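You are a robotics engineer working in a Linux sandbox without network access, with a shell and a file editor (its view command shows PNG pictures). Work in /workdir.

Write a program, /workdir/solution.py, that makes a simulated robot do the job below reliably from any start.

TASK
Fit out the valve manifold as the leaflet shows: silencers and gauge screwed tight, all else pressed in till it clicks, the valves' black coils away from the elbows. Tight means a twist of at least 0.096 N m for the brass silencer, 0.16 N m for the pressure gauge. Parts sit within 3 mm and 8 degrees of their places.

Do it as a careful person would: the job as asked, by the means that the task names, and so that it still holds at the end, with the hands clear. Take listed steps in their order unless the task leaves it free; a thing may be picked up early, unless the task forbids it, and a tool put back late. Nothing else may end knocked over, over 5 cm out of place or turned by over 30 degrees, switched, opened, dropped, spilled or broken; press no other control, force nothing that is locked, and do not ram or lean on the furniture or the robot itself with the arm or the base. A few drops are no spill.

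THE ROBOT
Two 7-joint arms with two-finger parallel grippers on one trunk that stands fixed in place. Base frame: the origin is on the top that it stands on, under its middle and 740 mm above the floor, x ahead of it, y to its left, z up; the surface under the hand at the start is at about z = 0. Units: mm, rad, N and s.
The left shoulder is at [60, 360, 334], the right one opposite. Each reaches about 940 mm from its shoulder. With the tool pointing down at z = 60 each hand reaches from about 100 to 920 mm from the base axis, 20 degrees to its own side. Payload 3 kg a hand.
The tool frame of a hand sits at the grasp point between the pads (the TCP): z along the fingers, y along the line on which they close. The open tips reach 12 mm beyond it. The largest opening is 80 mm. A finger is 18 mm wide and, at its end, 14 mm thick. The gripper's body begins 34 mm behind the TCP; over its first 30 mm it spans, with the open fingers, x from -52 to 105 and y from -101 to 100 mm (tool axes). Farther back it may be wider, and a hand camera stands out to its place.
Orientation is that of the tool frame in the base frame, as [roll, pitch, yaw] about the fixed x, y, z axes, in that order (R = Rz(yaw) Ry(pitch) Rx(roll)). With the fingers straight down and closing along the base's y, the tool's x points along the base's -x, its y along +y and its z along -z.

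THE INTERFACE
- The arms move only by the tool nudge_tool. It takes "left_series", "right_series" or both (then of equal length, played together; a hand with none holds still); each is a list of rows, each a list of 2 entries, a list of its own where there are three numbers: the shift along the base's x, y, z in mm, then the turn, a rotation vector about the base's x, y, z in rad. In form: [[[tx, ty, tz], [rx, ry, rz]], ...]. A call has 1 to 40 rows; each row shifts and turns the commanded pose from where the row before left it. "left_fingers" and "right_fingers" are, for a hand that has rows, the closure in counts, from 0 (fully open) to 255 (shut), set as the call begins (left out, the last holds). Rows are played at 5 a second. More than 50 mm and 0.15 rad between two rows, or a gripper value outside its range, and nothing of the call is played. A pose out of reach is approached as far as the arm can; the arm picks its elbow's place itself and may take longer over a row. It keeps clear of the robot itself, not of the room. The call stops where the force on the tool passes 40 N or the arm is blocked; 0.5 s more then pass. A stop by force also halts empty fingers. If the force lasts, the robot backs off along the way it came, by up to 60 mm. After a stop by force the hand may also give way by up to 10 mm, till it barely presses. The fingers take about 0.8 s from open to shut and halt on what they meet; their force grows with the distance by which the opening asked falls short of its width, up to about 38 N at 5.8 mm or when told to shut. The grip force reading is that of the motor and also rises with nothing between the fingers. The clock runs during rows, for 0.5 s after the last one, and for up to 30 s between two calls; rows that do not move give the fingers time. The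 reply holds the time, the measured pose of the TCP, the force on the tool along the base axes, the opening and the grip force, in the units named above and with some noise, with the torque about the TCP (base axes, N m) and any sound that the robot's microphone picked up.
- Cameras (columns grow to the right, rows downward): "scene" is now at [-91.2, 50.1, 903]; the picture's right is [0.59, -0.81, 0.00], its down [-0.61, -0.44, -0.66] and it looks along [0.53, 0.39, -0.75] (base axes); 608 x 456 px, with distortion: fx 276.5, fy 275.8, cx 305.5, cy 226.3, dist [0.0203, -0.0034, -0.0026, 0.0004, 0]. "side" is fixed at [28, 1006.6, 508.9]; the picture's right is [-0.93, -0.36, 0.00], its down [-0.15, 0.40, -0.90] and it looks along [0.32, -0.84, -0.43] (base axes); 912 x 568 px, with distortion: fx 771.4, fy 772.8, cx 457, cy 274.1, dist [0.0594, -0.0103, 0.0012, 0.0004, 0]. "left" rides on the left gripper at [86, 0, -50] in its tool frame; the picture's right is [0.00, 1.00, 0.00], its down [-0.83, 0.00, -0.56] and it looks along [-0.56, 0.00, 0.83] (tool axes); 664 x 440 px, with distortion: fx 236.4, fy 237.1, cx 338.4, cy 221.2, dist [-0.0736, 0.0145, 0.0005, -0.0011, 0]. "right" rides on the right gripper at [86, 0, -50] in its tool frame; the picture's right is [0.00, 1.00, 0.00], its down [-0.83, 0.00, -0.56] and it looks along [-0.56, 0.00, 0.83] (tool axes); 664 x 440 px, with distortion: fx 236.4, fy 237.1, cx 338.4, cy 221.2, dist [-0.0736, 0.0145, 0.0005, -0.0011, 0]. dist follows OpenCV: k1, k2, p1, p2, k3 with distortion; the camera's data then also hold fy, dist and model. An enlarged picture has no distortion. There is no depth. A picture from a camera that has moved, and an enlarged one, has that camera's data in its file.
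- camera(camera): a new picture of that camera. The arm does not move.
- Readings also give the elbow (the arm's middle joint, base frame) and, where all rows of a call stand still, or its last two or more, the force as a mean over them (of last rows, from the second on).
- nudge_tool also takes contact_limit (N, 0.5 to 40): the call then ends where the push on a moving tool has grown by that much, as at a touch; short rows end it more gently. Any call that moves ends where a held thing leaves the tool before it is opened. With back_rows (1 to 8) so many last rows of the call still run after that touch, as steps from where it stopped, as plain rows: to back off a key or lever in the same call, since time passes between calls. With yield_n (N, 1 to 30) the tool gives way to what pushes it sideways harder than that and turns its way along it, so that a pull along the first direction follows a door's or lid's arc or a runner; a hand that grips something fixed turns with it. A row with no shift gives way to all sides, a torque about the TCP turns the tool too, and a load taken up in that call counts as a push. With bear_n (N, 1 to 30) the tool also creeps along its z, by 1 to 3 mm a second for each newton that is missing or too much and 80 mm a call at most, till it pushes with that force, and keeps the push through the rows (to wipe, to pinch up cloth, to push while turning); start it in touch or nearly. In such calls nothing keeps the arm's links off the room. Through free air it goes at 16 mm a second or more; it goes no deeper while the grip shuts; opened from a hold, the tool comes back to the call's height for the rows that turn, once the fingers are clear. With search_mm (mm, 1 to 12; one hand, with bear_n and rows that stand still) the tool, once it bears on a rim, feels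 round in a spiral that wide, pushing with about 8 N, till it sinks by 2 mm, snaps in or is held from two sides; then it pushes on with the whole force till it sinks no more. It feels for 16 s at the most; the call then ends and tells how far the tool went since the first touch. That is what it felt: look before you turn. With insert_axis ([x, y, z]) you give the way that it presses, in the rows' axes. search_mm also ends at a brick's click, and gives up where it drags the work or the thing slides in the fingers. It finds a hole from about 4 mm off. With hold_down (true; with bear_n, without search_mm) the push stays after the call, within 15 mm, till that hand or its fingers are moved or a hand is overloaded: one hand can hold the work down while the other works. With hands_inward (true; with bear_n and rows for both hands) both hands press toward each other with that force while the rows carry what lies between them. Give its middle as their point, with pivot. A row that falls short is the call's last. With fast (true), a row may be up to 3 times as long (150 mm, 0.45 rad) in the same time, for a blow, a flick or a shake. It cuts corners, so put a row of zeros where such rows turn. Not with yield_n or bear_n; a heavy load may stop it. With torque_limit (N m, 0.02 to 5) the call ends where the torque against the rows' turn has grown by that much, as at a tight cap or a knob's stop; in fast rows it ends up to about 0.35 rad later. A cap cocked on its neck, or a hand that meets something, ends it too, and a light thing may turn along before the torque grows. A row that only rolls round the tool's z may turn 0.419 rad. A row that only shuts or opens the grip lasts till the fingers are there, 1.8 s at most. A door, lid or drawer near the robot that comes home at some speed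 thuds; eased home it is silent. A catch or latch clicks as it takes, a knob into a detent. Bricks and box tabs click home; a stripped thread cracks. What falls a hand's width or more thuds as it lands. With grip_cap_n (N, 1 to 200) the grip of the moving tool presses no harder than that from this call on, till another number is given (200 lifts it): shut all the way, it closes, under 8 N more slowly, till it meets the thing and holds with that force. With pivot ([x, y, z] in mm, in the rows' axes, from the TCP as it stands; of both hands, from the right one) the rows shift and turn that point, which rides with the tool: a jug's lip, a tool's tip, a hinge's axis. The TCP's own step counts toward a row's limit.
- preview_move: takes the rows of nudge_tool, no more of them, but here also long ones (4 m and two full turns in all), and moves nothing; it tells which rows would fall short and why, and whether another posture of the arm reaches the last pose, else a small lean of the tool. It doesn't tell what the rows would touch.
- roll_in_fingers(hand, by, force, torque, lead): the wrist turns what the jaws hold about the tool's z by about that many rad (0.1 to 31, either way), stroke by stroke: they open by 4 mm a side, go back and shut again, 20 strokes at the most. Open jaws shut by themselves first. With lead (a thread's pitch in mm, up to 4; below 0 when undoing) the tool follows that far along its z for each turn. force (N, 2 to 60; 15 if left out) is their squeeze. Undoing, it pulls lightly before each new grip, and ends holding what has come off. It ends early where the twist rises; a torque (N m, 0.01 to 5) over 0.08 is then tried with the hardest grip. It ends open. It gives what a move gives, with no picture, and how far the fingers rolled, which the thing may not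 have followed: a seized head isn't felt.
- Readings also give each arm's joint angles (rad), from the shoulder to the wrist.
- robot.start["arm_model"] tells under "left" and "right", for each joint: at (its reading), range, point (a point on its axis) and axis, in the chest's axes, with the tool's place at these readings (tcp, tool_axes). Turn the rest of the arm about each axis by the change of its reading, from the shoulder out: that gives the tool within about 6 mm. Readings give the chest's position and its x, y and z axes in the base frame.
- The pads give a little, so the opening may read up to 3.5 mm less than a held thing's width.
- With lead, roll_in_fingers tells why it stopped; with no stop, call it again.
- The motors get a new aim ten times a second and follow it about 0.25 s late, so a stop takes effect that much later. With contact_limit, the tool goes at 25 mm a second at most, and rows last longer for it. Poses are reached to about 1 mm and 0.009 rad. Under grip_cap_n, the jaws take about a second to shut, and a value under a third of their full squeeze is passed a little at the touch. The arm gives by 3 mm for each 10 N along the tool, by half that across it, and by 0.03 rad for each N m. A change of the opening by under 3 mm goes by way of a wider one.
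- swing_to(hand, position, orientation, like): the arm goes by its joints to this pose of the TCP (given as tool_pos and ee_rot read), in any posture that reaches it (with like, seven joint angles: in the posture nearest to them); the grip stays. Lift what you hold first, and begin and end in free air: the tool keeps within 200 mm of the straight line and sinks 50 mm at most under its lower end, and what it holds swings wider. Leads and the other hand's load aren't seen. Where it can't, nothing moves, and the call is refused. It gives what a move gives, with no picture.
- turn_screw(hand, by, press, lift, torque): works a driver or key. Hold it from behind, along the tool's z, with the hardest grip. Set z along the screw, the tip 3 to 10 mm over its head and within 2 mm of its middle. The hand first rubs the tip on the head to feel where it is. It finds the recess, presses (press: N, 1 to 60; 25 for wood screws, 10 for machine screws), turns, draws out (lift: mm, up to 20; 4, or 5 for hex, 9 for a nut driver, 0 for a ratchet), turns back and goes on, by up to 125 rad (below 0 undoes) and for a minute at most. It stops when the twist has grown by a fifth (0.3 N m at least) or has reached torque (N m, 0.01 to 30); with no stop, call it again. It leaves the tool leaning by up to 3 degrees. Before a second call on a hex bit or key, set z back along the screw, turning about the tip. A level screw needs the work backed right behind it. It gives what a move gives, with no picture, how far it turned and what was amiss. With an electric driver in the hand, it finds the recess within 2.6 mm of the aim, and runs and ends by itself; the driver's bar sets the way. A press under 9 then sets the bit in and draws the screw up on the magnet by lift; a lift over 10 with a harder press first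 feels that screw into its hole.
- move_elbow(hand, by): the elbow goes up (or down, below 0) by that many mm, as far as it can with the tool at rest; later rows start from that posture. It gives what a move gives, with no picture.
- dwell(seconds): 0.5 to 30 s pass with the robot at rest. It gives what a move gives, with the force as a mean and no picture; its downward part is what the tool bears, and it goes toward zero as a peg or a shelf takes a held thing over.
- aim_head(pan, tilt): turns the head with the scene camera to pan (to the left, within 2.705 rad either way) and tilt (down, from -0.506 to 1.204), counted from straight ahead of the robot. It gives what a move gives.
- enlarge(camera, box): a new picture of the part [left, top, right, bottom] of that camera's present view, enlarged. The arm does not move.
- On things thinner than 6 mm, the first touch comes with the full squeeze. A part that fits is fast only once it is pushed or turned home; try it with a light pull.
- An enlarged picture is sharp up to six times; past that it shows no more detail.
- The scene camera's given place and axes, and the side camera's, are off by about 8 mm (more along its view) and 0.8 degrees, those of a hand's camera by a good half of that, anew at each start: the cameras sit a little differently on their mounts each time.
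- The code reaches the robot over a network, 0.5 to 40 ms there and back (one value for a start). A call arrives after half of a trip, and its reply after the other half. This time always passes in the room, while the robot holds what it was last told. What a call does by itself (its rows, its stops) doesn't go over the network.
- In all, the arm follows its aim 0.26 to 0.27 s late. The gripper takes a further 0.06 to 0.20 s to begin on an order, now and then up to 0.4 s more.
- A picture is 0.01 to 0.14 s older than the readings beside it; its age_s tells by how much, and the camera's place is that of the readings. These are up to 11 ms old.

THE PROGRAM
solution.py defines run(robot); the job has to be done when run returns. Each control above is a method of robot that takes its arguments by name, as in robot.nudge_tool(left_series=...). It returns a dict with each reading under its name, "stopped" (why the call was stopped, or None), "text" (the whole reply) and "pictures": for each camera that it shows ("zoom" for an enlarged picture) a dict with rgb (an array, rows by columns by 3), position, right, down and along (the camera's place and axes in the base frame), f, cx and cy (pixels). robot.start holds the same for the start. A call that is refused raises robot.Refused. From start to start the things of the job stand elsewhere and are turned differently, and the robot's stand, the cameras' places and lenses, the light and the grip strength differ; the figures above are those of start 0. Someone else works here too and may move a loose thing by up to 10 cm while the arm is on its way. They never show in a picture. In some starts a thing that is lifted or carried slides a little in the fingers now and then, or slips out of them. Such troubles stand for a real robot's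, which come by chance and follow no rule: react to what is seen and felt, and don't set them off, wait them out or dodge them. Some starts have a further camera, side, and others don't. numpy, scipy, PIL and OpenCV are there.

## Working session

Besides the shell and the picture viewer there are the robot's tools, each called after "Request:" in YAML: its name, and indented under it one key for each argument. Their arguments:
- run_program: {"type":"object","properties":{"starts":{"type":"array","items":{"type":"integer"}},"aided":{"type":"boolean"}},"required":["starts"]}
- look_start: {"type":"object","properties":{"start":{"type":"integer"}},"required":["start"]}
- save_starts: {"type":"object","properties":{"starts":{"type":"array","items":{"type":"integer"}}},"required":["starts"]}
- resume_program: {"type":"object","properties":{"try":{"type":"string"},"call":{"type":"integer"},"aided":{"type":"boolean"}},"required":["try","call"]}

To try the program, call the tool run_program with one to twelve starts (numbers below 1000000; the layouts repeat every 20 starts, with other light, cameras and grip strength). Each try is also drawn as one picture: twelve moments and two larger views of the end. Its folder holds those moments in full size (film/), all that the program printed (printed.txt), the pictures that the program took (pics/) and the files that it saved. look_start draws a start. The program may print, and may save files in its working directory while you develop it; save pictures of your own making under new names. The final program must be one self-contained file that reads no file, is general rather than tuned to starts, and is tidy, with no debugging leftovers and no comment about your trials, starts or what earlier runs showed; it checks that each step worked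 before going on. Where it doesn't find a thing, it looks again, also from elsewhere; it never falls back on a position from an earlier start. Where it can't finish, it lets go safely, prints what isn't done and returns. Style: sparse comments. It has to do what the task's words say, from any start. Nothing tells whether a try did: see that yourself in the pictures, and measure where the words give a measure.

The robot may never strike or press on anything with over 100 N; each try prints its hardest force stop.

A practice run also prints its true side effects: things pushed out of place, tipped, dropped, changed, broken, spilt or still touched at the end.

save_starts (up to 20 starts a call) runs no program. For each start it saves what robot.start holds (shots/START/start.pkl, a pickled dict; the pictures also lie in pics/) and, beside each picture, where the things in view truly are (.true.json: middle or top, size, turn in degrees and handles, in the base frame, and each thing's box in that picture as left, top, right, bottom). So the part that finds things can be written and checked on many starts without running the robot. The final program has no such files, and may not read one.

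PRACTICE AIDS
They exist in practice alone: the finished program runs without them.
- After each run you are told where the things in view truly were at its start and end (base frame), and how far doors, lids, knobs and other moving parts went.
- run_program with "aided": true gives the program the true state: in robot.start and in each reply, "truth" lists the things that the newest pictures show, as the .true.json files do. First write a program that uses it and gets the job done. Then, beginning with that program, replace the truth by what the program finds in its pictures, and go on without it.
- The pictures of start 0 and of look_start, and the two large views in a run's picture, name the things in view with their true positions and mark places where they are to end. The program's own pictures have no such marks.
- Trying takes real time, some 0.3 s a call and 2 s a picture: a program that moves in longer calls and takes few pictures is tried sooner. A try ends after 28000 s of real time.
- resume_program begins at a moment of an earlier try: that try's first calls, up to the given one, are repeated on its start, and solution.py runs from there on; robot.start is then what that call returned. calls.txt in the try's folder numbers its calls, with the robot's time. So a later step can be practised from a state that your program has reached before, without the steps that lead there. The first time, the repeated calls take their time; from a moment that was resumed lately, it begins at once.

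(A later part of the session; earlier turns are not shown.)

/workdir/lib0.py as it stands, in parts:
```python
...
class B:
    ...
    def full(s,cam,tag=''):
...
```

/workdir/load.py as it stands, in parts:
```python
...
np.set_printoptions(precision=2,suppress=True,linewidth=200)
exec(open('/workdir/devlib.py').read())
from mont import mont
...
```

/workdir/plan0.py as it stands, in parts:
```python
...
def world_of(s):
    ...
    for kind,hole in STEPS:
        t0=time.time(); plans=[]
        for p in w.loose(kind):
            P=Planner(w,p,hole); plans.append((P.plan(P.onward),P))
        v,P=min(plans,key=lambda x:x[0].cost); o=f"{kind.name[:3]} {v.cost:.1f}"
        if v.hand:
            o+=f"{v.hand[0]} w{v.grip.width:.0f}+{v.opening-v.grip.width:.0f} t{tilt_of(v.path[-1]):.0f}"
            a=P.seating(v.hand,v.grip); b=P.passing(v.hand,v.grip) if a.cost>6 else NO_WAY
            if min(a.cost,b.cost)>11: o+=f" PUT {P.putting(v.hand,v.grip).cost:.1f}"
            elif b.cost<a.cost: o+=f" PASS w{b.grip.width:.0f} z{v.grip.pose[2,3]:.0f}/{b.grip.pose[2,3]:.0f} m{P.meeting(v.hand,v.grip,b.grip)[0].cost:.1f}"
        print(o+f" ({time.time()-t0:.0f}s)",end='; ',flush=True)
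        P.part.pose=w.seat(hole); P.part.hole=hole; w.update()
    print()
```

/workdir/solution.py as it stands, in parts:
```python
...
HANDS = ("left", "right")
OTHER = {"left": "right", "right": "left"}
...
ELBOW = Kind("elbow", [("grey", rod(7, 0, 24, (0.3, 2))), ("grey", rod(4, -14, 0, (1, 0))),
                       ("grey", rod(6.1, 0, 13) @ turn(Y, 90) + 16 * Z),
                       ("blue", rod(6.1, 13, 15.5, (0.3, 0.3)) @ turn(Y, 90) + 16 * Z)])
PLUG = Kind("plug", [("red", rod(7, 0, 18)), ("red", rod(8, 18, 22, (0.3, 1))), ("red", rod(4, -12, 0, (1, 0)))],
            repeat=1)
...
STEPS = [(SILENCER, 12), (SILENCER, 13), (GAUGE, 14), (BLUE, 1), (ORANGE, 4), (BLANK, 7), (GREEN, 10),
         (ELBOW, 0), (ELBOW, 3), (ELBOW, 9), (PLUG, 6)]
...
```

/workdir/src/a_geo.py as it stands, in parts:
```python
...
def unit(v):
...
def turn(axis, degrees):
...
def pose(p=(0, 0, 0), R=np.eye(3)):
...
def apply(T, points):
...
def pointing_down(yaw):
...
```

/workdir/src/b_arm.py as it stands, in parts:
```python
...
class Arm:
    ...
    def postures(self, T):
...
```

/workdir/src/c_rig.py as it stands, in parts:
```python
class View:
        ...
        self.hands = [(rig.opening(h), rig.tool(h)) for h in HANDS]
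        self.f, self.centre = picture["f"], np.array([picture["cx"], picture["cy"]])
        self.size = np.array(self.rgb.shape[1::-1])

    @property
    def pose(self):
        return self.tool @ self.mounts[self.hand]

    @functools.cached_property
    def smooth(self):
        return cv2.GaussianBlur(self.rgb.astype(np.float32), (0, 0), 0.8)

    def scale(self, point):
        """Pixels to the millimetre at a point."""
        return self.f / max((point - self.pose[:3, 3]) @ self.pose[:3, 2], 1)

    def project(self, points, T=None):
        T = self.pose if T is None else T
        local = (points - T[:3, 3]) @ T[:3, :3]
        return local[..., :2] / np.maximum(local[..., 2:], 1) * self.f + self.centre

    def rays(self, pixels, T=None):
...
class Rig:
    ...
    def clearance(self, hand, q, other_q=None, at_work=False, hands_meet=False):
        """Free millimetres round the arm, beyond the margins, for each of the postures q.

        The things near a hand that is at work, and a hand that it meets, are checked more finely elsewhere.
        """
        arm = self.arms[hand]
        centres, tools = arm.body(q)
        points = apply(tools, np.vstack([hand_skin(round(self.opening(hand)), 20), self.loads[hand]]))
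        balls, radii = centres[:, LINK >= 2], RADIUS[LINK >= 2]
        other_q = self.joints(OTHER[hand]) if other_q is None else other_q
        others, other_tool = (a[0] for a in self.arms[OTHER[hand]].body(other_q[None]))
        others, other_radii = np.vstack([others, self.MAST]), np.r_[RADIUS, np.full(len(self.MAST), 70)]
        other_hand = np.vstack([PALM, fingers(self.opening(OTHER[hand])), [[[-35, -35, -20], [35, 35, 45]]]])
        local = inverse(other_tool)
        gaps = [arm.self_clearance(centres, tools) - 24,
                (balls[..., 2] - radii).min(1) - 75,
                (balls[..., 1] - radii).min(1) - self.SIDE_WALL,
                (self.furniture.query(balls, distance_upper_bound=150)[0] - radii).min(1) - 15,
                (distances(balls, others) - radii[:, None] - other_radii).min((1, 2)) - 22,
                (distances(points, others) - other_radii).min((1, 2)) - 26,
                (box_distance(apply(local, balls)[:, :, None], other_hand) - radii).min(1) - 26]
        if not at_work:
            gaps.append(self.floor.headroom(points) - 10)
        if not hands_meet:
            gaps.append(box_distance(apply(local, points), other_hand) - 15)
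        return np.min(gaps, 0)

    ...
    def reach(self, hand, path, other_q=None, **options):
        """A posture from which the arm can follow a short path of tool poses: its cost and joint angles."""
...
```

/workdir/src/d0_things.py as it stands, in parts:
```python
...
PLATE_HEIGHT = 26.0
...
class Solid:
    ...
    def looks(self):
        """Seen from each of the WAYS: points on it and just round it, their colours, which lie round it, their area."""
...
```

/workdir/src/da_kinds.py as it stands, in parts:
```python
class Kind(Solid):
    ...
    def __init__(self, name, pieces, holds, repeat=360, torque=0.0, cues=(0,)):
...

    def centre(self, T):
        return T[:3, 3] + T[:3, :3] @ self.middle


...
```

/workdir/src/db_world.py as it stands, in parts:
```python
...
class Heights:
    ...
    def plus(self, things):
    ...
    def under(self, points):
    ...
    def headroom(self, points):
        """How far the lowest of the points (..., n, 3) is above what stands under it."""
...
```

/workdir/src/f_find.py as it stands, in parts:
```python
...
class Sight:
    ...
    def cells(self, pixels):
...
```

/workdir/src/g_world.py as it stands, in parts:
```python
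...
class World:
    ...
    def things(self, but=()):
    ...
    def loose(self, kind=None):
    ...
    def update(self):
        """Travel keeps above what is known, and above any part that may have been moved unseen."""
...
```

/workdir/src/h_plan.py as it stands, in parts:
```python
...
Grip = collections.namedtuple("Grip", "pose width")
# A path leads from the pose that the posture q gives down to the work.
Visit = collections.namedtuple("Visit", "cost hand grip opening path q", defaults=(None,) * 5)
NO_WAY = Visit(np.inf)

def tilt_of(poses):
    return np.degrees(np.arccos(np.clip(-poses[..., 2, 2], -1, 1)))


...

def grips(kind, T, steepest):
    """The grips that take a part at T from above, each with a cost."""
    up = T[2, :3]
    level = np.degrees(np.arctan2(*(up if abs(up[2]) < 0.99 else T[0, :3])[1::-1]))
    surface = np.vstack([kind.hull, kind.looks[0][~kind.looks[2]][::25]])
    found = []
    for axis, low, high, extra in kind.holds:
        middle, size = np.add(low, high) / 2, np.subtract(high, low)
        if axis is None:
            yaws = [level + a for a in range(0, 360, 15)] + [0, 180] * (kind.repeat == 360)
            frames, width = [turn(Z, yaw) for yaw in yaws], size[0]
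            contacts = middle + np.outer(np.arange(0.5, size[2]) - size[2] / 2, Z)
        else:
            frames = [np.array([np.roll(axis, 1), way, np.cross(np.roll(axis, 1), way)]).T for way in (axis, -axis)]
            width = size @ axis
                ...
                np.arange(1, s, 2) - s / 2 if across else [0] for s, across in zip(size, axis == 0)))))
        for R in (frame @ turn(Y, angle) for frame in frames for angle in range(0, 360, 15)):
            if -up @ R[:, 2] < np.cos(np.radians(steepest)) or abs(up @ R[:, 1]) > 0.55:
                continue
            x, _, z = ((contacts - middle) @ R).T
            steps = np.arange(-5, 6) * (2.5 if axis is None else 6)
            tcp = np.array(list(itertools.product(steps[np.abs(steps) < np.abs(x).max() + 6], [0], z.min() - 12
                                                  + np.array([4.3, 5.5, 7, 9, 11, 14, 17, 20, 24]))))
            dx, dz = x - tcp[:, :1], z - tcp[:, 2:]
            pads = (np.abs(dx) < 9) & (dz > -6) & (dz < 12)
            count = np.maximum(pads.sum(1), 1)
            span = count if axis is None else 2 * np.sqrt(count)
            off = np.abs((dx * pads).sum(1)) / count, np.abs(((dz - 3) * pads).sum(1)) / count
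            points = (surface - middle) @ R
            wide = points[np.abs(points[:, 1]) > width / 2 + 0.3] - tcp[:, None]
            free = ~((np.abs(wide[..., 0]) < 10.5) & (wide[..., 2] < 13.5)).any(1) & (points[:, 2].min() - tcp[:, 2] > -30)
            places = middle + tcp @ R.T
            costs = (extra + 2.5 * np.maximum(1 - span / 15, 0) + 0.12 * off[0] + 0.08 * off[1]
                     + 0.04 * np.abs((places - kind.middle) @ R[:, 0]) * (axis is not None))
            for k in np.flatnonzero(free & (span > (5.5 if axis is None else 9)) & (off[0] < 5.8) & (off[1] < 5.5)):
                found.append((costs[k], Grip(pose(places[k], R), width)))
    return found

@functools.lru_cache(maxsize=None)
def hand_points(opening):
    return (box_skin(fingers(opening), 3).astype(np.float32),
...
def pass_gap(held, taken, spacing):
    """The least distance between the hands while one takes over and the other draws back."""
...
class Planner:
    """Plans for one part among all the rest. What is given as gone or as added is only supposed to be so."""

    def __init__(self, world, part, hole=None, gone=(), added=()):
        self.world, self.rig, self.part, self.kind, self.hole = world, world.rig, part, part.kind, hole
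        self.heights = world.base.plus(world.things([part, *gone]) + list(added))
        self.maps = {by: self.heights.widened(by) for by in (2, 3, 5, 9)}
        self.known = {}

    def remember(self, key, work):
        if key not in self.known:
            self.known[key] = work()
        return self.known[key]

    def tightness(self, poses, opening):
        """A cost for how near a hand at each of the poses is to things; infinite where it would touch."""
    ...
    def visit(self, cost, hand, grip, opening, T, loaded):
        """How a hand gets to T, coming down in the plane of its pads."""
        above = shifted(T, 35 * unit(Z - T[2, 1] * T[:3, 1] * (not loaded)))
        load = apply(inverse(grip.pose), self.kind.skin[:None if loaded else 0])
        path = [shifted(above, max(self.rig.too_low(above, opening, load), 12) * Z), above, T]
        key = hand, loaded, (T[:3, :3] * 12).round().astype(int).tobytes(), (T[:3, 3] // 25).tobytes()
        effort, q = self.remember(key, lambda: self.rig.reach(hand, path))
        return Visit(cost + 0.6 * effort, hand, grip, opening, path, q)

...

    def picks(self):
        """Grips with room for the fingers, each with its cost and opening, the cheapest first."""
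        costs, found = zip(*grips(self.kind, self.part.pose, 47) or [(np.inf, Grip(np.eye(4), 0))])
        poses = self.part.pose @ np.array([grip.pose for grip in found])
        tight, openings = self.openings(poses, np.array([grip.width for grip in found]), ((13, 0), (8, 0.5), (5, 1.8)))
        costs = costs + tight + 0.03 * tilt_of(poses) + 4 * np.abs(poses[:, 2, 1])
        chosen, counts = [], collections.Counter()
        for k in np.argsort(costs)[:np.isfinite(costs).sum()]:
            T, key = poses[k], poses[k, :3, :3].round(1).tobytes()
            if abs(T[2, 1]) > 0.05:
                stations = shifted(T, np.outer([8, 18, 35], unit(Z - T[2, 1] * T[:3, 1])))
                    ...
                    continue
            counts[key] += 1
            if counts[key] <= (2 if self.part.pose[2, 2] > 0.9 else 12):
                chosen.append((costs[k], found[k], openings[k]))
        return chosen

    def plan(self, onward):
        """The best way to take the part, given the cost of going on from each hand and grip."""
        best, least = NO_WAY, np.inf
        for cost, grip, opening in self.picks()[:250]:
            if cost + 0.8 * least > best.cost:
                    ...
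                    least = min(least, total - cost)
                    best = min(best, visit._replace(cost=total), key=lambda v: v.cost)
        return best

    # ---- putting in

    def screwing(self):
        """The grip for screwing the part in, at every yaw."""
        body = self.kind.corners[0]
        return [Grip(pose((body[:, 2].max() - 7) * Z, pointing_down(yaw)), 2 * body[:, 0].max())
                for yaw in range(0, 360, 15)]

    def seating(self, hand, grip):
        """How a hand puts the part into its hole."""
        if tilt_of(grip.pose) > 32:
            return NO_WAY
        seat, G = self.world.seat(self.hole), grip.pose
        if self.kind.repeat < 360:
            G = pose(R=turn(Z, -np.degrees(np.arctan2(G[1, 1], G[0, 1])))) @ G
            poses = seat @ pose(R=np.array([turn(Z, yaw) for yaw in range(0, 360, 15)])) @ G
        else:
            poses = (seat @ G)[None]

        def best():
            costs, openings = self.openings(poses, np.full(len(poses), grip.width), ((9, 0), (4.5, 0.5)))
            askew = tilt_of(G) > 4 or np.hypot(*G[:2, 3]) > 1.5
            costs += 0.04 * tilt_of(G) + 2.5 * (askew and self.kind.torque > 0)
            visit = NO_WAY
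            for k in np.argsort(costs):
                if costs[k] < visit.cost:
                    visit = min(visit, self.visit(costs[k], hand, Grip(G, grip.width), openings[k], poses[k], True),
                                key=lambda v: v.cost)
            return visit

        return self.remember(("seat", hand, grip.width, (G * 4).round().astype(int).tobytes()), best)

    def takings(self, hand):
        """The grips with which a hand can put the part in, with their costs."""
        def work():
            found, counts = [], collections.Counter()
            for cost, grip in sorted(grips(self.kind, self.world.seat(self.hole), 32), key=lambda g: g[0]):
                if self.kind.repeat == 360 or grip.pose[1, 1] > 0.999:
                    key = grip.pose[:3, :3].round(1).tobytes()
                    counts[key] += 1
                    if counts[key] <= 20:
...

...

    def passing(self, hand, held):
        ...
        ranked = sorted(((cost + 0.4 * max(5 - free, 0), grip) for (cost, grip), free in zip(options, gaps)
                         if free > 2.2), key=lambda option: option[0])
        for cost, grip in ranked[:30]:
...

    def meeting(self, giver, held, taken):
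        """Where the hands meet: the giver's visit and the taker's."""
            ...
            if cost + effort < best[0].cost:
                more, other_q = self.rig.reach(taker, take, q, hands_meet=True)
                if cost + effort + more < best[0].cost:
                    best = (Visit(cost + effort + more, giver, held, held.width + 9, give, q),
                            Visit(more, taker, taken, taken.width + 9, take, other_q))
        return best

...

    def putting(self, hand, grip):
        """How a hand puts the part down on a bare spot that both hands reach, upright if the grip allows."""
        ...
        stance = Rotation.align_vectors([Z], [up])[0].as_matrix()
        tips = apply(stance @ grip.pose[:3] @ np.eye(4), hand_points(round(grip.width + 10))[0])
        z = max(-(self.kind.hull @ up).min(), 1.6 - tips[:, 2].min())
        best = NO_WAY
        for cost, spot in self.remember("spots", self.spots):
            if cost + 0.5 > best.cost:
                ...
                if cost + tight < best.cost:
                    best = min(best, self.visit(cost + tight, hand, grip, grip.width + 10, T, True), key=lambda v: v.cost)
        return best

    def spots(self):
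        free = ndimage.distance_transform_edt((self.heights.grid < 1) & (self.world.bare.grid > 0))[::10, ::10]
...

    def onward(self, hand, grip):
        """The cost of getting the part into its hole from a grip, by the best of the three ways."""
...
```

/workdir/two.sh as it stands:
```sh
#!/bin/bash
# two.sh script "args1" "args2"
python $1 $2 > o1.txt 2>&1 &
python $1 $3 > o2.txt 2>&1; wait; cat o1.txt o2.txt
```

```bash
cd /workdir && python - <<'E'
import re
p='src/h_plan.py'; s=open(p).read()
s=s.replace('''    surface = np.vstack([kind.hull, kind.looks[0][~kind.looks[2]][::25]])
    found = []
    for axis''','''    found = []
    for axis''').replace("points = (surface - middle) @ R","points = (kind.surface - middle) @ R")
s=s.replace('''@functools.lru_cache(maxsize=None)
def hand_points''','''def rough_grips(kind, T):
    """Grips from any side, for tight places; the part may turn as the fingers close on it."""
    found = []
    for yaw, pitch in itertools.product(range(0, 360, 5), range(-45, 46, 15)):
        R = T[:3, :3].T @ pointing_down(yaw) @ turn(Y, pitch)
        points = (kind.surface - kind.middle) @ R
        for along in kind.radius / 4.5 * np.arange(-2, 3):
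            slice_ = points[np.abs(points[:, 0] - along) < 10.5] - along * X
            for tips in slice_[:, 2].min(initial=0) + np.array([10, 12, 17]):
                between = slice_[slice_[:, 2] < tips + 1.5]
                if len(between) < 30:
                    continue
                low, high = between[:, 1].min(), between[:, 1].max()
                touched = np.array([between[np.abs(between[:, 1] - y) < 1].mean(0)[::2] for y in (low, high)])
                if 7 < high - low < 66 and touched[:, 1].max() < tips - 2.5 and points[:, 2].min() > tips - 42:
                    cost = (np.linalg.norm(touched[0] - touched[1]) + np.abs(touched[:, 0]).max() + abs(along) / 3) / 4
                    place = kind.middle + R @ [along, (low + high) / 2, tips - 12]
                    found.append((cost, Grip(pose(place, R), 2 * np.ceil((high - low) / 2))))
    return found


@functools.lru_cache(maxsize=None)
def hand_points''')
s=s.replace('''    def picks(self):
        """Grips with room for the fingers, each with its cost and opening, the cheapest first."""
        costs, found = zip(*grips(self.kind, self.part.pose, 47) or [(np.inf, Grip(np.eye(4), 0))])
''','''    def picks(self, rough):
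        """Grips with room for the fingers, each with its cost and opening, the cheapest first."""
        options = rough_grips(self.kind, self.part.pose) if rough else grips(self.kind, self.part.pose, 47)
        costs, found = zip(*options or [(np.inf, Grip(np.eye(4), 0))])
''').replace("(2 if self.part.pose[2, 2] > 0.9 else 12)","(2 if rough or self.part.pose[2, 2] > 0.9 else 12)")
s=s.replace('''    def plan(self, onward):''','''    def plan(self, onward, rough=False):''').replace("self.picks()[:250]","self.picks(rough)[:250]")
a=s.index("    # ---- putting in"); b=s.index("    def meeting(")
s=s[:a]+'''    # ---- putting in

    def screwing(self):
        """The grip for screwing the part in, at every yaw."""
        body = self.kind.corners[0]
        return [Grip(pose((body[:, 2].max() - 7) * Z, pointing_down(yaw)), 2 * body[:, 0].max())
                for yaw in range(0, 360, 15)]

    def room_at_hole(self):
        """Whether the part has room in its hole, and the hand all round one that is screwed in."""
        seat = self.world.seat(self.hole)
        if self.heights.under(apply(seat, self.kind.surface)).max() > PLATE_HEIGHT + 2:
            return False
        turns = self.screwing()
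        return not self.kind.torque or np.isfinite(
            self.tightness(seat @ np.array([grip.pose for grip in turns]), turns[0].width + 9)).all()

    def seats(self, grip):
        """The grips that are as good as a given one at the hole, each with its cost and the opening to let go."""
        turned = grip.pose[None]
        if self.kind.repeat < 360:
            yaw = np.degrees(np.arctan2(grip.pose[1, 1], grip.pose[0, 1]))
            turned = pose(R=np.array([turn(Z, a - yaw) for a in range(0, 360, 30)])) @ grip.pose
        costs, openings = self.openings(self.world.seat(self.hole) @ turned, np.full(len(turned), grip.width),
                                        ((9, 0), (4.5, 0.5)))
        costs += 0.04 * tilt_of(grip.pose) + 4 * (self.kind.torque > 0 and not coaxial(grip))
        return [(costs[k], Grip(turned[k], grip.width), openings[k])
                for k in np.argsort(costs)[:np.isfinite(costs).sum()]]

    def seating(self, hand, grip):
        """How a hand puts the part into its hole."""
        best = NO_WAY
        for cost, turned, opening in self.seats(grip) if tilt_of(grip.pose) < 33 else []:
            if cost + 0.3 < best.cost:
                T = self.world.seat(self.hole) @ turned.pose
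                best = cheapest([best, self.visit(cost, hand, turned, opening, T, True)])
        return best

    @functools.cached_property
    def takings(self):
        """The grips with which there is room to put the part in: their costs with and without the seat's."""
        found, counts = [], collections.Counter()
        for cost, grip in sorted(grips(self.kind, self.world.seat(self.hole), 32), key=first):
            if self.kind.repeat == 360 or grip.pose[1, 1] > 0.999:
                key = grip.pose[:3, :3].round(1).tobytes()
                counts[key] += 1
                if counts[key] <= 20:
                    found += [(cost + more, cost, grip) for more, _, _ in self.seats(grip)[:1]]
        return sorted(found, key=first)

    def passing(self, hand, held):
        """The grip with which the other hand takes the part over, and the cost of that and of putting it in."""
        options = self.takings
        if self.kind.repeat < 360:
            yaw = np.degrees(np.arctan2(held.pose[1, 1], held.pose[0, 1]))
            options = [(rank, cost, Grip(pose(R=turn(Z, yaw + a)) @ grip.pose, grip.width))
                       for rank, cost, grip in options[:25] for a in range(0, 360, 30)]
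        options = [option for option in options if option[2].pose[:3, 2] @ held.pose[:3, 2] < 0.4]
        gaps = np.zeros(len(options))
        for width in {grip.width for _, _, grip in options}:
            which = [k for k, option in enumerate(options) if option[2].width == width]
            gaps[which] = pass_gap(held, Grip(np.array([options[k][2].pose for k in which]), width), 0)
        ranked = sorted(((rank + 0.4 * max(5 - free, 0), cost + 0.4 * max(5 - free, 0), grip)
                         for (rank, cost, grip), free in zip(options, gaps) if free > 2.2), key=first)
        best = NO_WAY
        for rank, cost, grip in ranked[:30]:
            if rank + 4 < best.cost and pass_gap(held, grip, 20) > 2.2 and pass_gap(held, grip, 4) > 2.2:
                best = cheapest([best, Visit(3 + cost + self.seating(OTHER[hand], grip).cost, OTHER[hand], grip)])
        return best

'''+s[b:]
s=s.replace("best = min(best, visit._replace(cost=total), key=lambda v: v.cost)","best = cheapest([best, visit._replace(cost=total)])")
s=s.replace("best = min(best, self.visit(cost + tight, hand, grip, grip.width + 10, T, True), key=lambda v: v.cost)","best = cheapest([best, self.visit(cost + tight, hand, grip, grip.width + 10, T, True)])")
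s=s.replace('''def tilt_of(poses):''','''def first(option):
    return option[0]


def cheapest(options):
    return min(options, key=first)


def coaxial(grip):
    return tilt_of(grip.pose) < 4 and np.hypot(*grip.pose[:2, 3]) < 1.8


def tilt_of(poses):''').replace("key=lambda option: option[0]","key=first")
a=s.index("    def putting("); b=s.index("        tips = apply(stance")
s=s[:a]+'''    def putting(self, hand, grip, up):
        """How a hand puts the part down, with its direction up on top, on a bare spot that both hands reach."""
        stance = Rotation.align_vectors([Z], [up])[0].as_matrix()
'''+s[b:]
s=s.replace("tips = apply(stance @ grip.pose[:3] @ np.eye(4), hand","tips = apply(pose(R=stance) @ grip.pose, hand")
s=s.replace('''@functools.lru_cache(maxsize=None)
def hand_points''','''def top_side(kind, grip):
    """The direction in a part that is best put on top, given how it is held."""
    back = -grip.pose[:3, 2]
    if abs(back[2]) > 0.66:
        return Z * np.sign(back[2])
    if kind.repeat < 360:
        return unit(back * [1, 1, 0])
    return Y * np.sign(back[1]) if abs(back[1]) > 0.66 else back


@functools.lru_cache(maxsize=None)
def hand_points''')
s=s.replace('''    def spots(self):''','''    @functools.cached_property
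    def spots(self):''').replace('self.remember("spots", self.spots)','self.spots')
s=s.replace('''    def remember(self, key, work):
        if key not in self.known:
            self.known[key] = work()
        return self.known[key]

''','').replace('''        effort, q = self.remember(key, lambda: self.rig.reach(hand, path))
        return Visit(cost + 0.6 * effort, hand, grip, opening, path, q)''','''        if key not in self.efforts:
            self.efforts[key] = self.rig.reach(hand, path)[0]
        return Visit(cost + 0.6 * self.efforts[key], hand, grip, opening, path)''').replace("self.known = {}","self.efforts = {}")
s=s.replace('''# A path leads from the pose that the posture q gives down to the work.
Visit = collections.namedtuple("Visit", "cost hand grip opening path q", defaults=(None,) * 5)''','''# A path leads from free air to the work.
Visit = collections.namedtuple("Visit", "cost hand grip opening path", defaults=(None,) * 4)''')
s=s.replace('''                more, other_q = self.rig.reach(taker, take, q, hands_meet=True)
                if cost + effort + more < best[0].cost:
                    best = (Visit(cost + effort + more, giver, held, held.width + 9, give, q),
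                            Visit(more, taker, taken, taken.width + 9, take, other_q))''','''                more = self.rig.reach(taker, take, q, hands_meet=True)[0]
                if cost + effort + more < best[0].cost:
                    best = (Visit(cost + effort + more, giver, held, held.width + 9, give),
                            Visit(more, taker, taken, taken.width + 9, take))''')
s=s.replace('''def __init__(self, world, part, hole=None, gone=(), added=()):''','''def __init__(self, world, part, hole=None, gone=()):''').replace(" + list(added))",")").replace("What is given as gone or as added is only supposed to be so.","The parts that are given as gone are only supposed to be so.")
a=s.index("    def onward(")
s=s[:a]+'''    # ---- all together

    @property
    def detour(self):
        """The cost of putting the part down and taking it anew."""
        return 11 + 6 * self.part.moves

    def onward(self, hand, grip):
        """The cost of getting the part into its hole from a grip, by the best of the three ways."""
        cost = self.seating(hand, grip).cost
        if cost > 6:
            cost = min(cost, self.passing(hand, grip).cost)
        return min(cost, self.detour)

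    def fetching(self):
        """The best way to take the part, for its hole or, without one, to put it aside; and whether it is rough."""
        if self.hole is None:
            exact = self.plan(lambda *_: self.detour)
        elif self.room_at_hole() and self.takings:
            exact = self.plan(self.onward)
        else:
            return NO_WAY, False
        rough = self.plan(lambda *_: self.detour + 2, True) if exact.cost > self.detour + 5 else NO_WAY
        return (rough, True) if rough.cost < exact.cost else (exact, False)
'''
open(p,'w').write(s)
p='src/da_kinds.py'; s=open(p).read()
s=s.replace('''    def centre(self, T):''','''    @functools.cached_property
    def surface(self):
        points, _, outside, _ = self.looks
        return np.vstack([self.hull, points[~outside][::25]])

    def centre(self, T):''')
open(p,'w').write(s)
s=open('plan0.py').read()
a=s.index("        t0=time.time(); plans=[]")
s=s[:a]+'''        t0=time.time(); plans=[]
        for p in w.loose(kind):
            P=Planner(w,p,hole); plans.append((*P.fetching(),P))
        v,rough,P=min(plans,key=lambda x:x[0].cost); o=f"{kind.name[:3]} {v.cost:.1f}"
        if v.hand:
            o+=f"{v.hand[0]} w{v.grip.width:.0f}+{v.opening-v.grip.width:.0f} t{tilt_of(v.path[-1]):.0f}"
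            if rough: o+=f" ROUGH {P.putting(v.hand,v.grip,P.part.pose[2,:3]).cost:.1f}"
            else:
              a=P.seating(v.hand,v.grip); b=P.passing(v.hand,v.grip) if a.cost>6 else NO_WAY
              if min(a.cost,b.cost)>11: o+=f" PUT {P.putting(v.hand,v.grip,top_side(kind,v.grip)).cost:.1f}"
              elif b.cost<a.cost: o+=f" PASS w{b.grip.width:.0f} z{v.grip.pose[2,3]:.0f}/{b.grip.pose[2,3]:.0f} m{P.meeting(v.hand,v.grip,b.grip)[0].cost:.1f}"
        elif not P.room_at_hole(): o+=" HOLE"
        print(o+f" ({time.time()-t0:.0f}s)",end='; ',flush=True)
        P.part.pose=w.seat(hole); P.part.hole=hole; w.update()
    print()
'''
open('plan0.py','w').write(s)
E
./two.sh plan0.py "20 25" "22 29"
```

```text
== 20 sil 2.8l w18+13 t0 (35s); sil inf HOLE (0s); gau 2.2l w42+13 t1 (19s); blu 5.2l w18+13 t30 (4s); ora 2.3l w56+13 t1 (4s); bla 2.3l w56+13 t1 (3s); gre 3.8l w56+13 t1 (4s); elb 7.1l w14+13 t0 (12s); elb 14.6l w26+13 t0 ROUGH 0.4 (11s); elb inf (4s); plu 5.9l w16+13 t1 (11s); 
== 25 sil inf HOLE (0s); sil 2.7l w18+13 t0 (16s); gau 6.8r w42+13 t15 PASS w42 z16/29 m5.6 (7s); blu 3.3l w56+13 t14 (3s); ora 3.3l w56+13 t15 (2s); bla 2.5r w56+13 t1 (1s); gre 14.9l w20+13 t15 ROUGH 1.4 (4s); elb 8.2l w14+8 t1 (7s); elb 13.3l w8+5 t0 PASS w14 z-12/20 m5.0 (6s); elb 10.0l w8+8 t1 PASS w14 z-12/16 m5.6 (7s); plu 4.9l w16+13 t1 (10s); 
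== 22 sil inf HOLE (2s); sil 7.2l w18+13 t16 (23s); gau 7.4l w18+8 t2 PASS w42 z-2/26 m5.7 (21s); blu 13.9l w18+13 t45 PUT 1.0 (6s); ora 3.7l w56+13 t14 (5s); bla 5.5l w18+13 t15 PASS w56 z-0/15 m7.1 (9s); gre 2.7l w56+13 t15 (4s); elb 11.5r w14+13 t1 PUT 0.7 (14s); elb 6.7l w14+13 t14 (9s); elb 17.5l w26+13 t0 ROUGH 0.4 (5s); plu inf (3s); 
== 29 sil 2.5l w18+13 t0 (28s); sil 2.5l w18+13 t0 (7s); gau 6.3l w42+13 t27 (9s); blu 2.4l w56+13 t0 (2s); ora 3.6l w56+13 t30 (1s); bla 4.9l w56+13 t0 (1s); gre 17.9l w34+13 t0 ROUGH 0.3 (4s); elb 6.7l w14+13 t0 (17s); elb 2.8l w14+13 t0 (11s); elb 17.2r w24+13 t15 ROUGH 0.1 (9s); plu 4.3l w16+13 t1 (6s); 
```

```bash
cd /workdir && python - <<'E'
p='src/h_plan.py'; s=open(p).read()
a=s.index("    def room_at_hole"); b=s.index("    def seats(")
s=s[:a]+'''    def room_at_hole(self):
        """Whether the part has room in its hole, and the fingers all round one that is screwed in."""
        seat, turns = self.world.seat(self.hole), self.screwing()
        if self.heights.under(apply(seat, self.kind.surface)).max() > PLATE_HEIGHT + 2:
            return False
        tips = apply(seat @ np.array([grip.pose for grip in turns]), hand_points(turns[0].width + 9)[0])
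        return not self.kind.torque or self.maps[2].headroom(tips).min() > 1.3

'''+s[b:]
open(p,'w').write(s)
E
cat > dbg2.py <<'E'
from plan0 import *
ims=[]
for s,k,idx in ((20,ELBOW,2),(22,PLUG,0)):
    w=world_of(s)
    for kind,hole in STEPS[:7]:
            p=w.loose(kind)[0]; p.pose=w.seat(hole); p.hole=hole
    w.update()
    p=w.loose(k)[idx]; P=Planner(w,p,3); c=k.centre(p.pose)
    i,j=P.heights.cells(c); g=w.base.plus(w.things()).grid[i-130:i+130,j-130:j+130][::-1,::-1]
    ims.append(cv2.resize(cv2.applyColorMap((np.sqrt(np.clip(g/150,0,1))*255).astype(np.uint8),cv2.COLORMAP_TURBO),None,fx=2,fy=2,interpolation=0))
    G=rough_grips(k,p.pose); poses=p.pose@np.array([g.pose for _,g in G]); W=np.array([g.width for _,g in G])
    print(len(G),len(P.picks(True)))
    for wd in set(W):
        tips,palm=hand_points(wd+5); ps=poses[W==wd]
        a=P.maps[2].headroom(apply(ps,tips)); b=P.maps[5].headroom(apply(ps,palm)); print(wd,len(ps),np.sort(a)[-2:],np.sort(b)[-2:],np.sort(np.minimum(a-1.3,b-2))[-3:])
    for c,g,o in P.picks(True)[:5]:
        T=p.pose@g.pose; print(c,T[:3,3],T[:3,0],[P.visit(c,h,g,o,T,False).cost for h in HANDS])
cv2.imwrite('v/a.png',np.hstack(ims))
E
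python dbg2.py
```

```text
3550 1
12.0 34 [-57.93 -57.93] [-187.1 -187.1] [-190.51 -189.1  -189.1 ]
14.0 174 [26.51 26.51] [-10.23   0.43] [-20.69 -12.23  -1.57]
16.0 720 [28.98 28.98] [-22.67  -6.46] [-27.06 -24.67  -8.46]
18.0 246 [27.39 27.39] [-23.69 -23.65] [-33.15 -25.69 -25.65]
20.0 222 [26.57 26.57] [-10.89 -10.46] [-13.46 -12.93 -12.46]
22.0 366 [27.54 27.54] [1.33 5.43] [-3.38 -0.67  3.43]
24.0 1788 [27.84 27.84] [4.91 7.05] [-22.94 -21.94 -13.87]
5.639018785415399 [584.83  46.52  33.63] [-0.25  0.93  0.26] [np.float64(inf), np.float64(inf)]
3164 0
32.0 102 [-23.08 -23.08] [-9.15 -9.15] [-24.44 -24.38 -24.38]
34.0 198 [-21.74 -21.74] [-14.07 -14.07] [-23.43 -23.04 -23.04]
36.0 1542 [-21.74 -21.74] [-14.08 -11.68] [-23.43 -23.04 -23.04]
14.0 20 [4.48 4.48] [4.15 6.08] [-2.22 -2.13 -0.98]
16.0 328 [4.47 4.47] [ 9.67 14.5 ] [-1.   -0.97 -0.56]
18.0 200 [3.91 3.91] [9.53 9.65] [-2.13 -2.11 -1.76]
20.0 96 [3.89 3.89] [9.53 9.65] [-2.97 -2.13 -2.11]
22.0 132 [3.87 3.87] [9.53 9.64] [-5.41 -3.04 -3.  ]
24.0 138 [-3.37 -3.37] [9.5  9.62] [-11.69  -9.76  -9.76]
26.0 202 [-22.13 -22.13] [-5.81 -2.82] [-24.37 -23.43 -23.43]
28.0 124 [-22.11 -22.11] [-11.36  -6.43] [-23.43 -23.41 -23.41]
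30.0 82 [-22.11 -22.11] [-13.36 -13.36] [-23.51 -23.41 -23.41]
```

View /workdir/v/a.png

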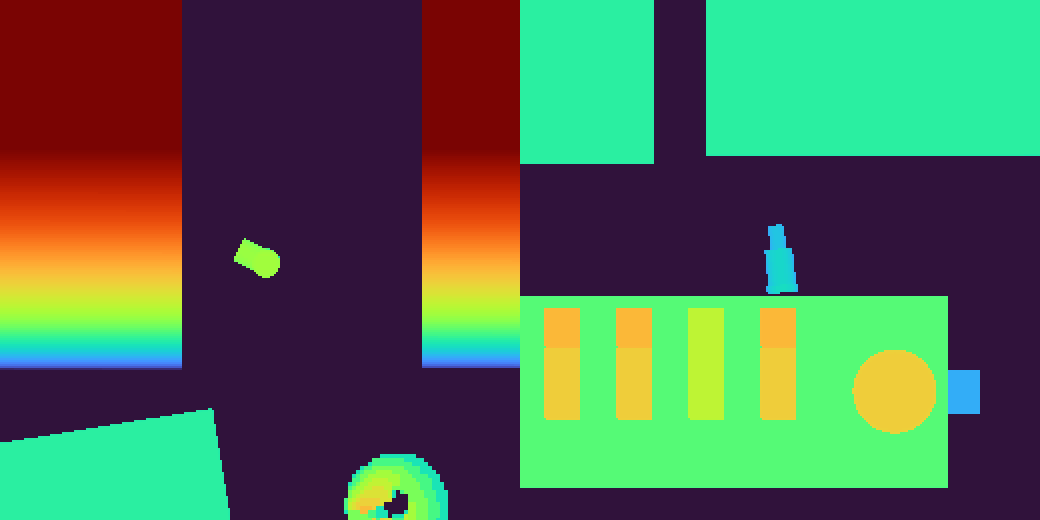

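```bash
cd /workdir && python - <<'E'
p='src/h_plan.py'; s=open(p).read()
s=s.replace('''def grips(kind, T, steepest):''','''def off_the_bench(tools, width):
    """How far the hands at these poses must draw back for their tips to clear the bench."""
    lowest = tools[..., 2, 3] - np.abs(tools[..., 2, :3]) @ [9, width / 2 + 19, 12]
    return np.maximum(1.6 - lowest, 0) / np.abs(tools[..., 2, 2])


def grips(kind, T, steepest):''')
s=s.replace('''            dx, dz = x - tcp[:, :1]''','''            tcp[:, 2] -= off_the_bench(T @ pose(middle + tcp @ R.T, R), width)
            tcp = np.unique(tcp.round(2), axis=0)
            dx, dz = x - tcp[:, :1]''')
a=s.index("def rough_grips"); b=s.index("def top_side")
s=s[:a]+'''def rough_grips(kind, T):
    """Grips from any side, for tight places; the part may turn as the fingers close on it."""
    found = []
    for yaw, pitch in itertools.product(range(0, 360, 5), range(-50, 51, 10)):
        R = T[:3, :3].T @ pointing_down(yaw) @ turn(Y, pitch)
        points = (kind.surface - kind.middle) @ R
        for along in kind.radius / 4.5 * np.arange(-2, 3):
            strip = points[np.abs(points[:, 0] - along) < 10.5] - along * X
            tcp = np.array([[along, 0, strip[:, 2].min(initial=0) + depth] for depth in (-3, 3)])
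            for z in set((tcp[:, 2] - off_the_bench(T @ pose(kind.middle + tcp @ R.T, R), 0)).round(2)):
                between = strip[strip[:, 2] < z + 13.5]
                if len(between) < 30 or points[:, 2].min() < z - 30:
                    continue
                low, high = between[:, 1].min(), between[:, 1].max()
                touched = np.array([between[np.abs(between[:, 1] - y) < 1].mean(0)[::2] for y in (low, high)])
                if 7 < high - low < 66 and touched[:, 1].max() < z + 9.5:
                    cost = (np.linalg.norm(touched[0] - touched[1]) + np.abs(touched[:, 0]).max() + abs(along) / 3) / 4
                    place = kind.middle + R @ [along, (low + high) / 2, z]
                    found.append((cost, Grip(pose(place, R), 2 * np.ceil((high - low) / 2))))
    return found


'''+s[b:]
open(p,'w').write(s)
p='src/c_rig.py'; s=open(p).read()
s=s.replace("        return np.min(gaps, 0)","        GAPS[:] = gaps  # DEV\n        return np.min(gaps, 0)")
open(p,'w').write(s)
open('devlib.py','a').write("GAPS=[]\n")
s=open('dbg2.py').read()
s=s[:s.index("    for wd in")]+'''    print('exact',len(P.picks(False)))
    for c,g,o in P.picks(True)[:7]:
        T=p.pose@g.pose; print(round(c,1),T[:3,3],T[:3,0],end=' ')
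        for h in HANDS:
            v=P.visit(c,h,g,o,T,False); q=w.rig.arms[h].postures(T[None])[1]; w.rig.clearance(h,q,w.rig.parked[OTHER[h]],at_work=True); G=np.array(GAPS); print(v.cost,G[:,G.min(0).argmax()].round(),end=' ')
        print()
'''
open('dbg2.py','w').write(s)
E
time python dbg2.py
```

```text
3002 0
exact 0
1368 4
exact 0
3.7 [322.07 105.3   14.98] [-0.98 -0.09  0.17] 3.9993954845377817 [116.  76. 515.  13. 128. 126. 237. 311.] 4.481382620526635 [173.  76. 120.   2.  93. 126. 390. 426.] 
3.8 [317.49 104.46  14.98] [-0.98  0.    0.17] 4.1468291421366485 [112.  76. 520.  13. 122. 123. 245. 310.] 4.6011086360065345 [173.  76. 122.   3.  76. 123. 395. 430.] 
4.9 [322.09 104.74  14.98] [-0.98  0.    0.17] 5.212396265789812 [114.  76. 520.  13. 126. 127. 243. 310.] 5.666675759659698 [174.  76. 122.   3.  78. 127. 394. 429.] 
5.9 [322.05 104.05  14.98] [-0.98  0.09  0.17] 6.132080815826955 [112.  76. 526.  13. 125. 130. 250. 307.] 6.632330495231693 [172.  76. 121.   3.  87. 130. 398. 430.] 
real	0m17.397s
user	0m16.836s
sys	0m0.556s
```

```bash
cd /workdir && cat > dbg3.py <<'E'
from plan0 import *
w=world_of(20)
for kind,hole in STEPS[:7]:
    p=w.loose(kind)[0]; p.pose=w.seat(hole); p.hole=hole
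w.update()
p=w.loose(ELBOW)[2]; P=Planner(w,p,3)
G=rough_grips(ELBOW,p.pose); poses=p.pose@np.array([g.pose for _,g in G]); tips,palm=hand_points(30)
for by in (2,3,5):
  H=apply(poses,palm); hr=H[...,2]-P.maps[by].under(H); b=hr.min(1)
  for k in np.argsort(-b)[:6]: print(by,round(b[k]),palm[hr[k].argmin()],H[k,hr[k].argmin()],poses[k,:3,3],poses[k,:3,0],G[k][1].width,round(G[k][0],1))
k=np.flatnonzero((poses[:,0,0]>0.5)&(abs(poses[:,1,0])<.1)&(poses[:,2,0]>.6))
for k in k[:12]: print(round(b[k]),palm[hr[k].argmin()],H[k,hr[k].argmin()],poses[k,:3,3],poses[k,:3,0],G[k][1].width,round(G[k][0],1))
E
python dbg3.py
```

```text
2 18 [-53. -18. -64.] [495.26  69.21  36.78] [578.36  51.21  36.24] [ 0.64 -0.    0.77] 24.0 2.3
2 14 [ 21.   -42.68 -34.  ] [567.02  93.89  70.69] [572.79  51.21  31.15] [ 0.77 -0.    0.64] 24.0 2.3
2 13 [-53. -18. -64.] [491.96  69.2   32.83] [575.05  51.2   32.29] [ 0.64 -0.    0.77] 24.0 1.8
2 12 [ 21.   -42.68 -34.  ] [570.97  93.89  74.  ] [576.73  51.21  34.46] [ 0.77 -0.    0.64] 24.0 1.4
2 10 [ 21.   -42.68 -34.  ] [574.91  93.89  77.31] [580.68  51.21  37.77] [ 0.77 -0.    0.64] 24.0 2.7
2 9 [ 21.   -42.68 -34.  ] [571.43  93.92  70.84] [570.24  51.24  30.9 ] [ 0.87 -0.    0.5 ] 24.0 3.6
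3 13 [-53. -18. -57.] [500.63  69.21  32.28] [578.36  51.21  36.24] [ 0.64 -0.    0.77] 24.0 2.3
3 13 [ 21.   -42.68 -34.  ] [567.02  93.89  70.69] [572.79  51.21  31.15] [ 0.77 -0.    0.64] 24.0 2.3
3 11 [ 21.   -42.68 -34.  ] [570.97  93.89  74.  ] [576.73  51.21  34.46] [ 0.77 -0.    0.64] 24.0 1.4
3 9 [-53. -18. -57.] [497.32  69.2   28.33] [575.05  51.2   32.29] [ 0.64 -0.    0.77] 24.0 1.8
3 8 [ 21.   -42.68 -34.  ] [574.91  93.89  77.31] [580.68  51.21  37.77] [ 0.77 -0.    0.64] 24.0 2.7
3 8 [ 21.   -42.68 -34.  ] [571.43  93.92  70.84] [570.24  51.24  30.9 ] [ 0.87 -0.    0.5 ] 24.0 3.6
5 10 [-53. -18. -43.] [504.55  69.21  30.02] [572.79  51.21  31.15] [ 0.77 -0.    0.64] 24.0 2.3
5 8 [ 21.   -42.68 -34.  ] [570.97  93.89  74.  ] [576.73  51.21  34.46] [ 0.77 -0.    0.64] 24.0 1.4
5 8 [-53. -18. -50.] [505.99  69.21  27.78] [578.36  51.21  36.24] [ 0.64 -0.    0.77] 24.0 2.3
5 6 [ 21.   -42.68 -34.  ] [574.91  93.89  77.31] [580.68  51.21  37.77] [ 0.77 -0.    0.64] 24.0 2.7
5 5 [ 21.   -42.68 -34.  ] [571.43  93.92  70.84] [570.24  51.24  30.9 ] [ 0.87 -0.    0.5 ] 24.0 3.6
5 5 [ 21.  97. -34.] [570.75 -47.16  70.4 ] [574.8   50.56  32.46] [0.64 0.06 0.77] 24.0 2.3
0 [ 21. -97. -34.] [572.05 149.41  66.94] [569.35  52.28  27.39] [ 0.76 -0.07  0.64] 24.0 3.5
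-2 [ 21. -97. -34.] [575.76 149.13  70.52] [573.05  51.99  30.97] [ 0.76 -0.07  0.64] 24.0 1.8
-5 [ 21. -97. -34.] [579.69 148.78  73.82] [576.98  51.65  34.28] [ 0.76 -0.07  0.64] 24.0 1.0
-7 [ 21. -97. -34.] [583.62 148.44  77.13] [580.91  51.31  37.59] [ 0.76 -0.07  0.64] 24.0 2.4
-17 [-53. -18. -43.] [504.52  71.2    3.41] [569.71  47.42  16.37] [ 0.64 -0.06  0.77] 14.0 2.8
-10 [-53. -18. -43.] [505.5   75.72   9.64] [570.69  51.95  22.6 ] [ 0.64 -0.06  0.77] 24.0 4.2
-5 [-53. -18. -43.] [506.89  75.84  15.21] [572.07  52.07  28.17] [ 0.64 -0.06  0.77] 24.0 2.2
-1 [-53. -18. -43.] [510.19  75.55  19.15] [575.37  51.78  32.11] [ 0.64 -0.06  0.77] 24.0 1.3
2 [ 21. -97. -34.] [574.62 149.23  74.  ] [578.67  51.5   36.06] [ 0.64 -0.06  0.77] 24.0 2.0
10 [-53. -18. -43.] [504.55  69.21  30.02] [572.79  51.21  31.15] [ 0.77 -0.    0.64] 24.0 2.3
8 [ 21.   -42.68 -34.  ] [570.97  93.89  74.  ] [576.73  51.21  34.46] [ 0.77 -0.    0.64] 24.0 1.4
6 [ 21.   -42.68 -34.  ] [574.91  93.89  77.31] [580.68  51.21  37.77] [ 0.77 -0.    0.64] 24.0 2.7
```

```bash
cd /workdir && sed -i 's/range(-50, 51, 10)):/range(-50, 51, 5)):/' src/h_plan.py && cat > dbg3.py <<'E'
from plan0 import *
w=world_of(20)
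for kind,hole in STEPS[:7]:
    p=w.loose(kind)[0]; p.pose=w.seat(hole); p.hole=hole
w.update()
p=w.loose(ELBOW)[2]; P=Planner(w,p,3)
G=rough_grips(ELBOW,p.pose); poses=p.pose@np.array([g.pose for _,g in G]); tips,palm=hand_points(29); A=np.vstack([tips,palm])
for by in (2,3,5):
  H=apply(poses,A); hr=H[...,2]-P.maps[by].under(H); b=hr.min(1)
  for k in np.argsort(-b)[:4]:
    T=poses[k]; print(by,round(b[k]),A[hr[k].argmin()],H[k,hr[k].argmin()],poses[k,:3,3],poses[k,:3,0],G[k][1].width,round(G[k][0],1),end=' ')
    for h in HANDS:
        q=w.rig.arms[h].postures(T[None])[1]
        if len(q): w.rig.clearance(h,q,w.rig.parked[OTHER[h]],at_work=True); X_=np.array(GAPS); print(X_[:4,X_.min(0).argmax()].round(),end=' ')
    print()
E
python dbg3.py
```

```text
2 10 [ 67.  17. -44.] [587.58 101.93  95.4 ] [584.96  46.02  35.56] [-0.25  0.93  0.26] 22.0 3.6 [200.  93. 440.  -6.] [209.  93. 113.  -9.] 
2 9 [ 67.  17. -44.] [590.26 111.31  97.43] [582.78  55.83  37.59] [-0.17  0.95  0.26] 22.0 5.0 [197.  95. 449.  -4.] [208.  95. 115.  -8.] 
2 7 [ 67.  17. -44.] [591.15 106.23  96.79] [583.67  50.75  36.95] [-0.17  0.95  0.26] 22.0 4.0 [198.  95. 444.  -5.] [208.  94. 113.  -8.] 
2 7 [-53. -18. -71.] [590.92 -29.59  94.47] [585.76  37.2   33.76] [-0.34  0.93  0.17] 18.0 3.8 [199.  95. 453.  -6.] [208.  95. 117.  -8.] 
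3 9 [ 67.  17. -44.] [587.58 101.93  95.4 ] [584.96  46.02  35.56] [-0.25  0.93  0.26] 22.0 3.6 [200.  93. 440.  -6.] [209.  93. 113.  -9.] 
3 8 [ 67.  17. -44.] [590.26 111.31  97.43] [582.78  55.83  37.59] [-0.17  0.95  0.26] 22.0 5.0 [197.  95. 449.  -4.] [208.  95. 115.  -8.] 
3 6 [ 67.  17. -44.] [591.15 106.23  96.79] [583.67  50.75  36.95] [-0.17  0.95  0.26] 22.0 4.0 [198.  95. 444.  -5.] [208.  94. 113.  -8.] 
3 5 [ 67.  17. -44.] [585.69  97.71  88.76] [584.37  36.96  33.79] [-0.25  0.95  0.17] 16.0 3.6 [199.  95. 451.  -5.] [207.  95. 116.  -8.] 
5 6 [ 67.  17. -44.] [587.58 101.93  95.4 ] [584.96  46.02  35.56] [-0.25  0.93  0.26] 22.0 3.6 [200.  93. 440.  -6.] [209.  93. 113.  -9.] 
5 3 [ 67.  17. -44.] [591.15 106.23  96.79] [583.67  50.75  36.95] [-0.17  0.95  0.26] 22.0 4.0 [198.  95. 444.  -5.] [208.  94. 113.  -8.] 
5 1 [ 67.  17. -44.] [592.02 101.33  95.46] [584.54  45.86  35.62] [-0.17  0.95  0.26] 22.0 4.2 [199.  93. 439.  -6.] [207.  93. 112.  -8.] 
5 0 [ -45.   45. -150.] [643.67 -30.36 164.13] [583.1   53.99  38.57] [-0.16  0.93  0.34] 22.0 5.0 [202.  91. 426.  -7.] [211.  91. 117.  -8.] 
```

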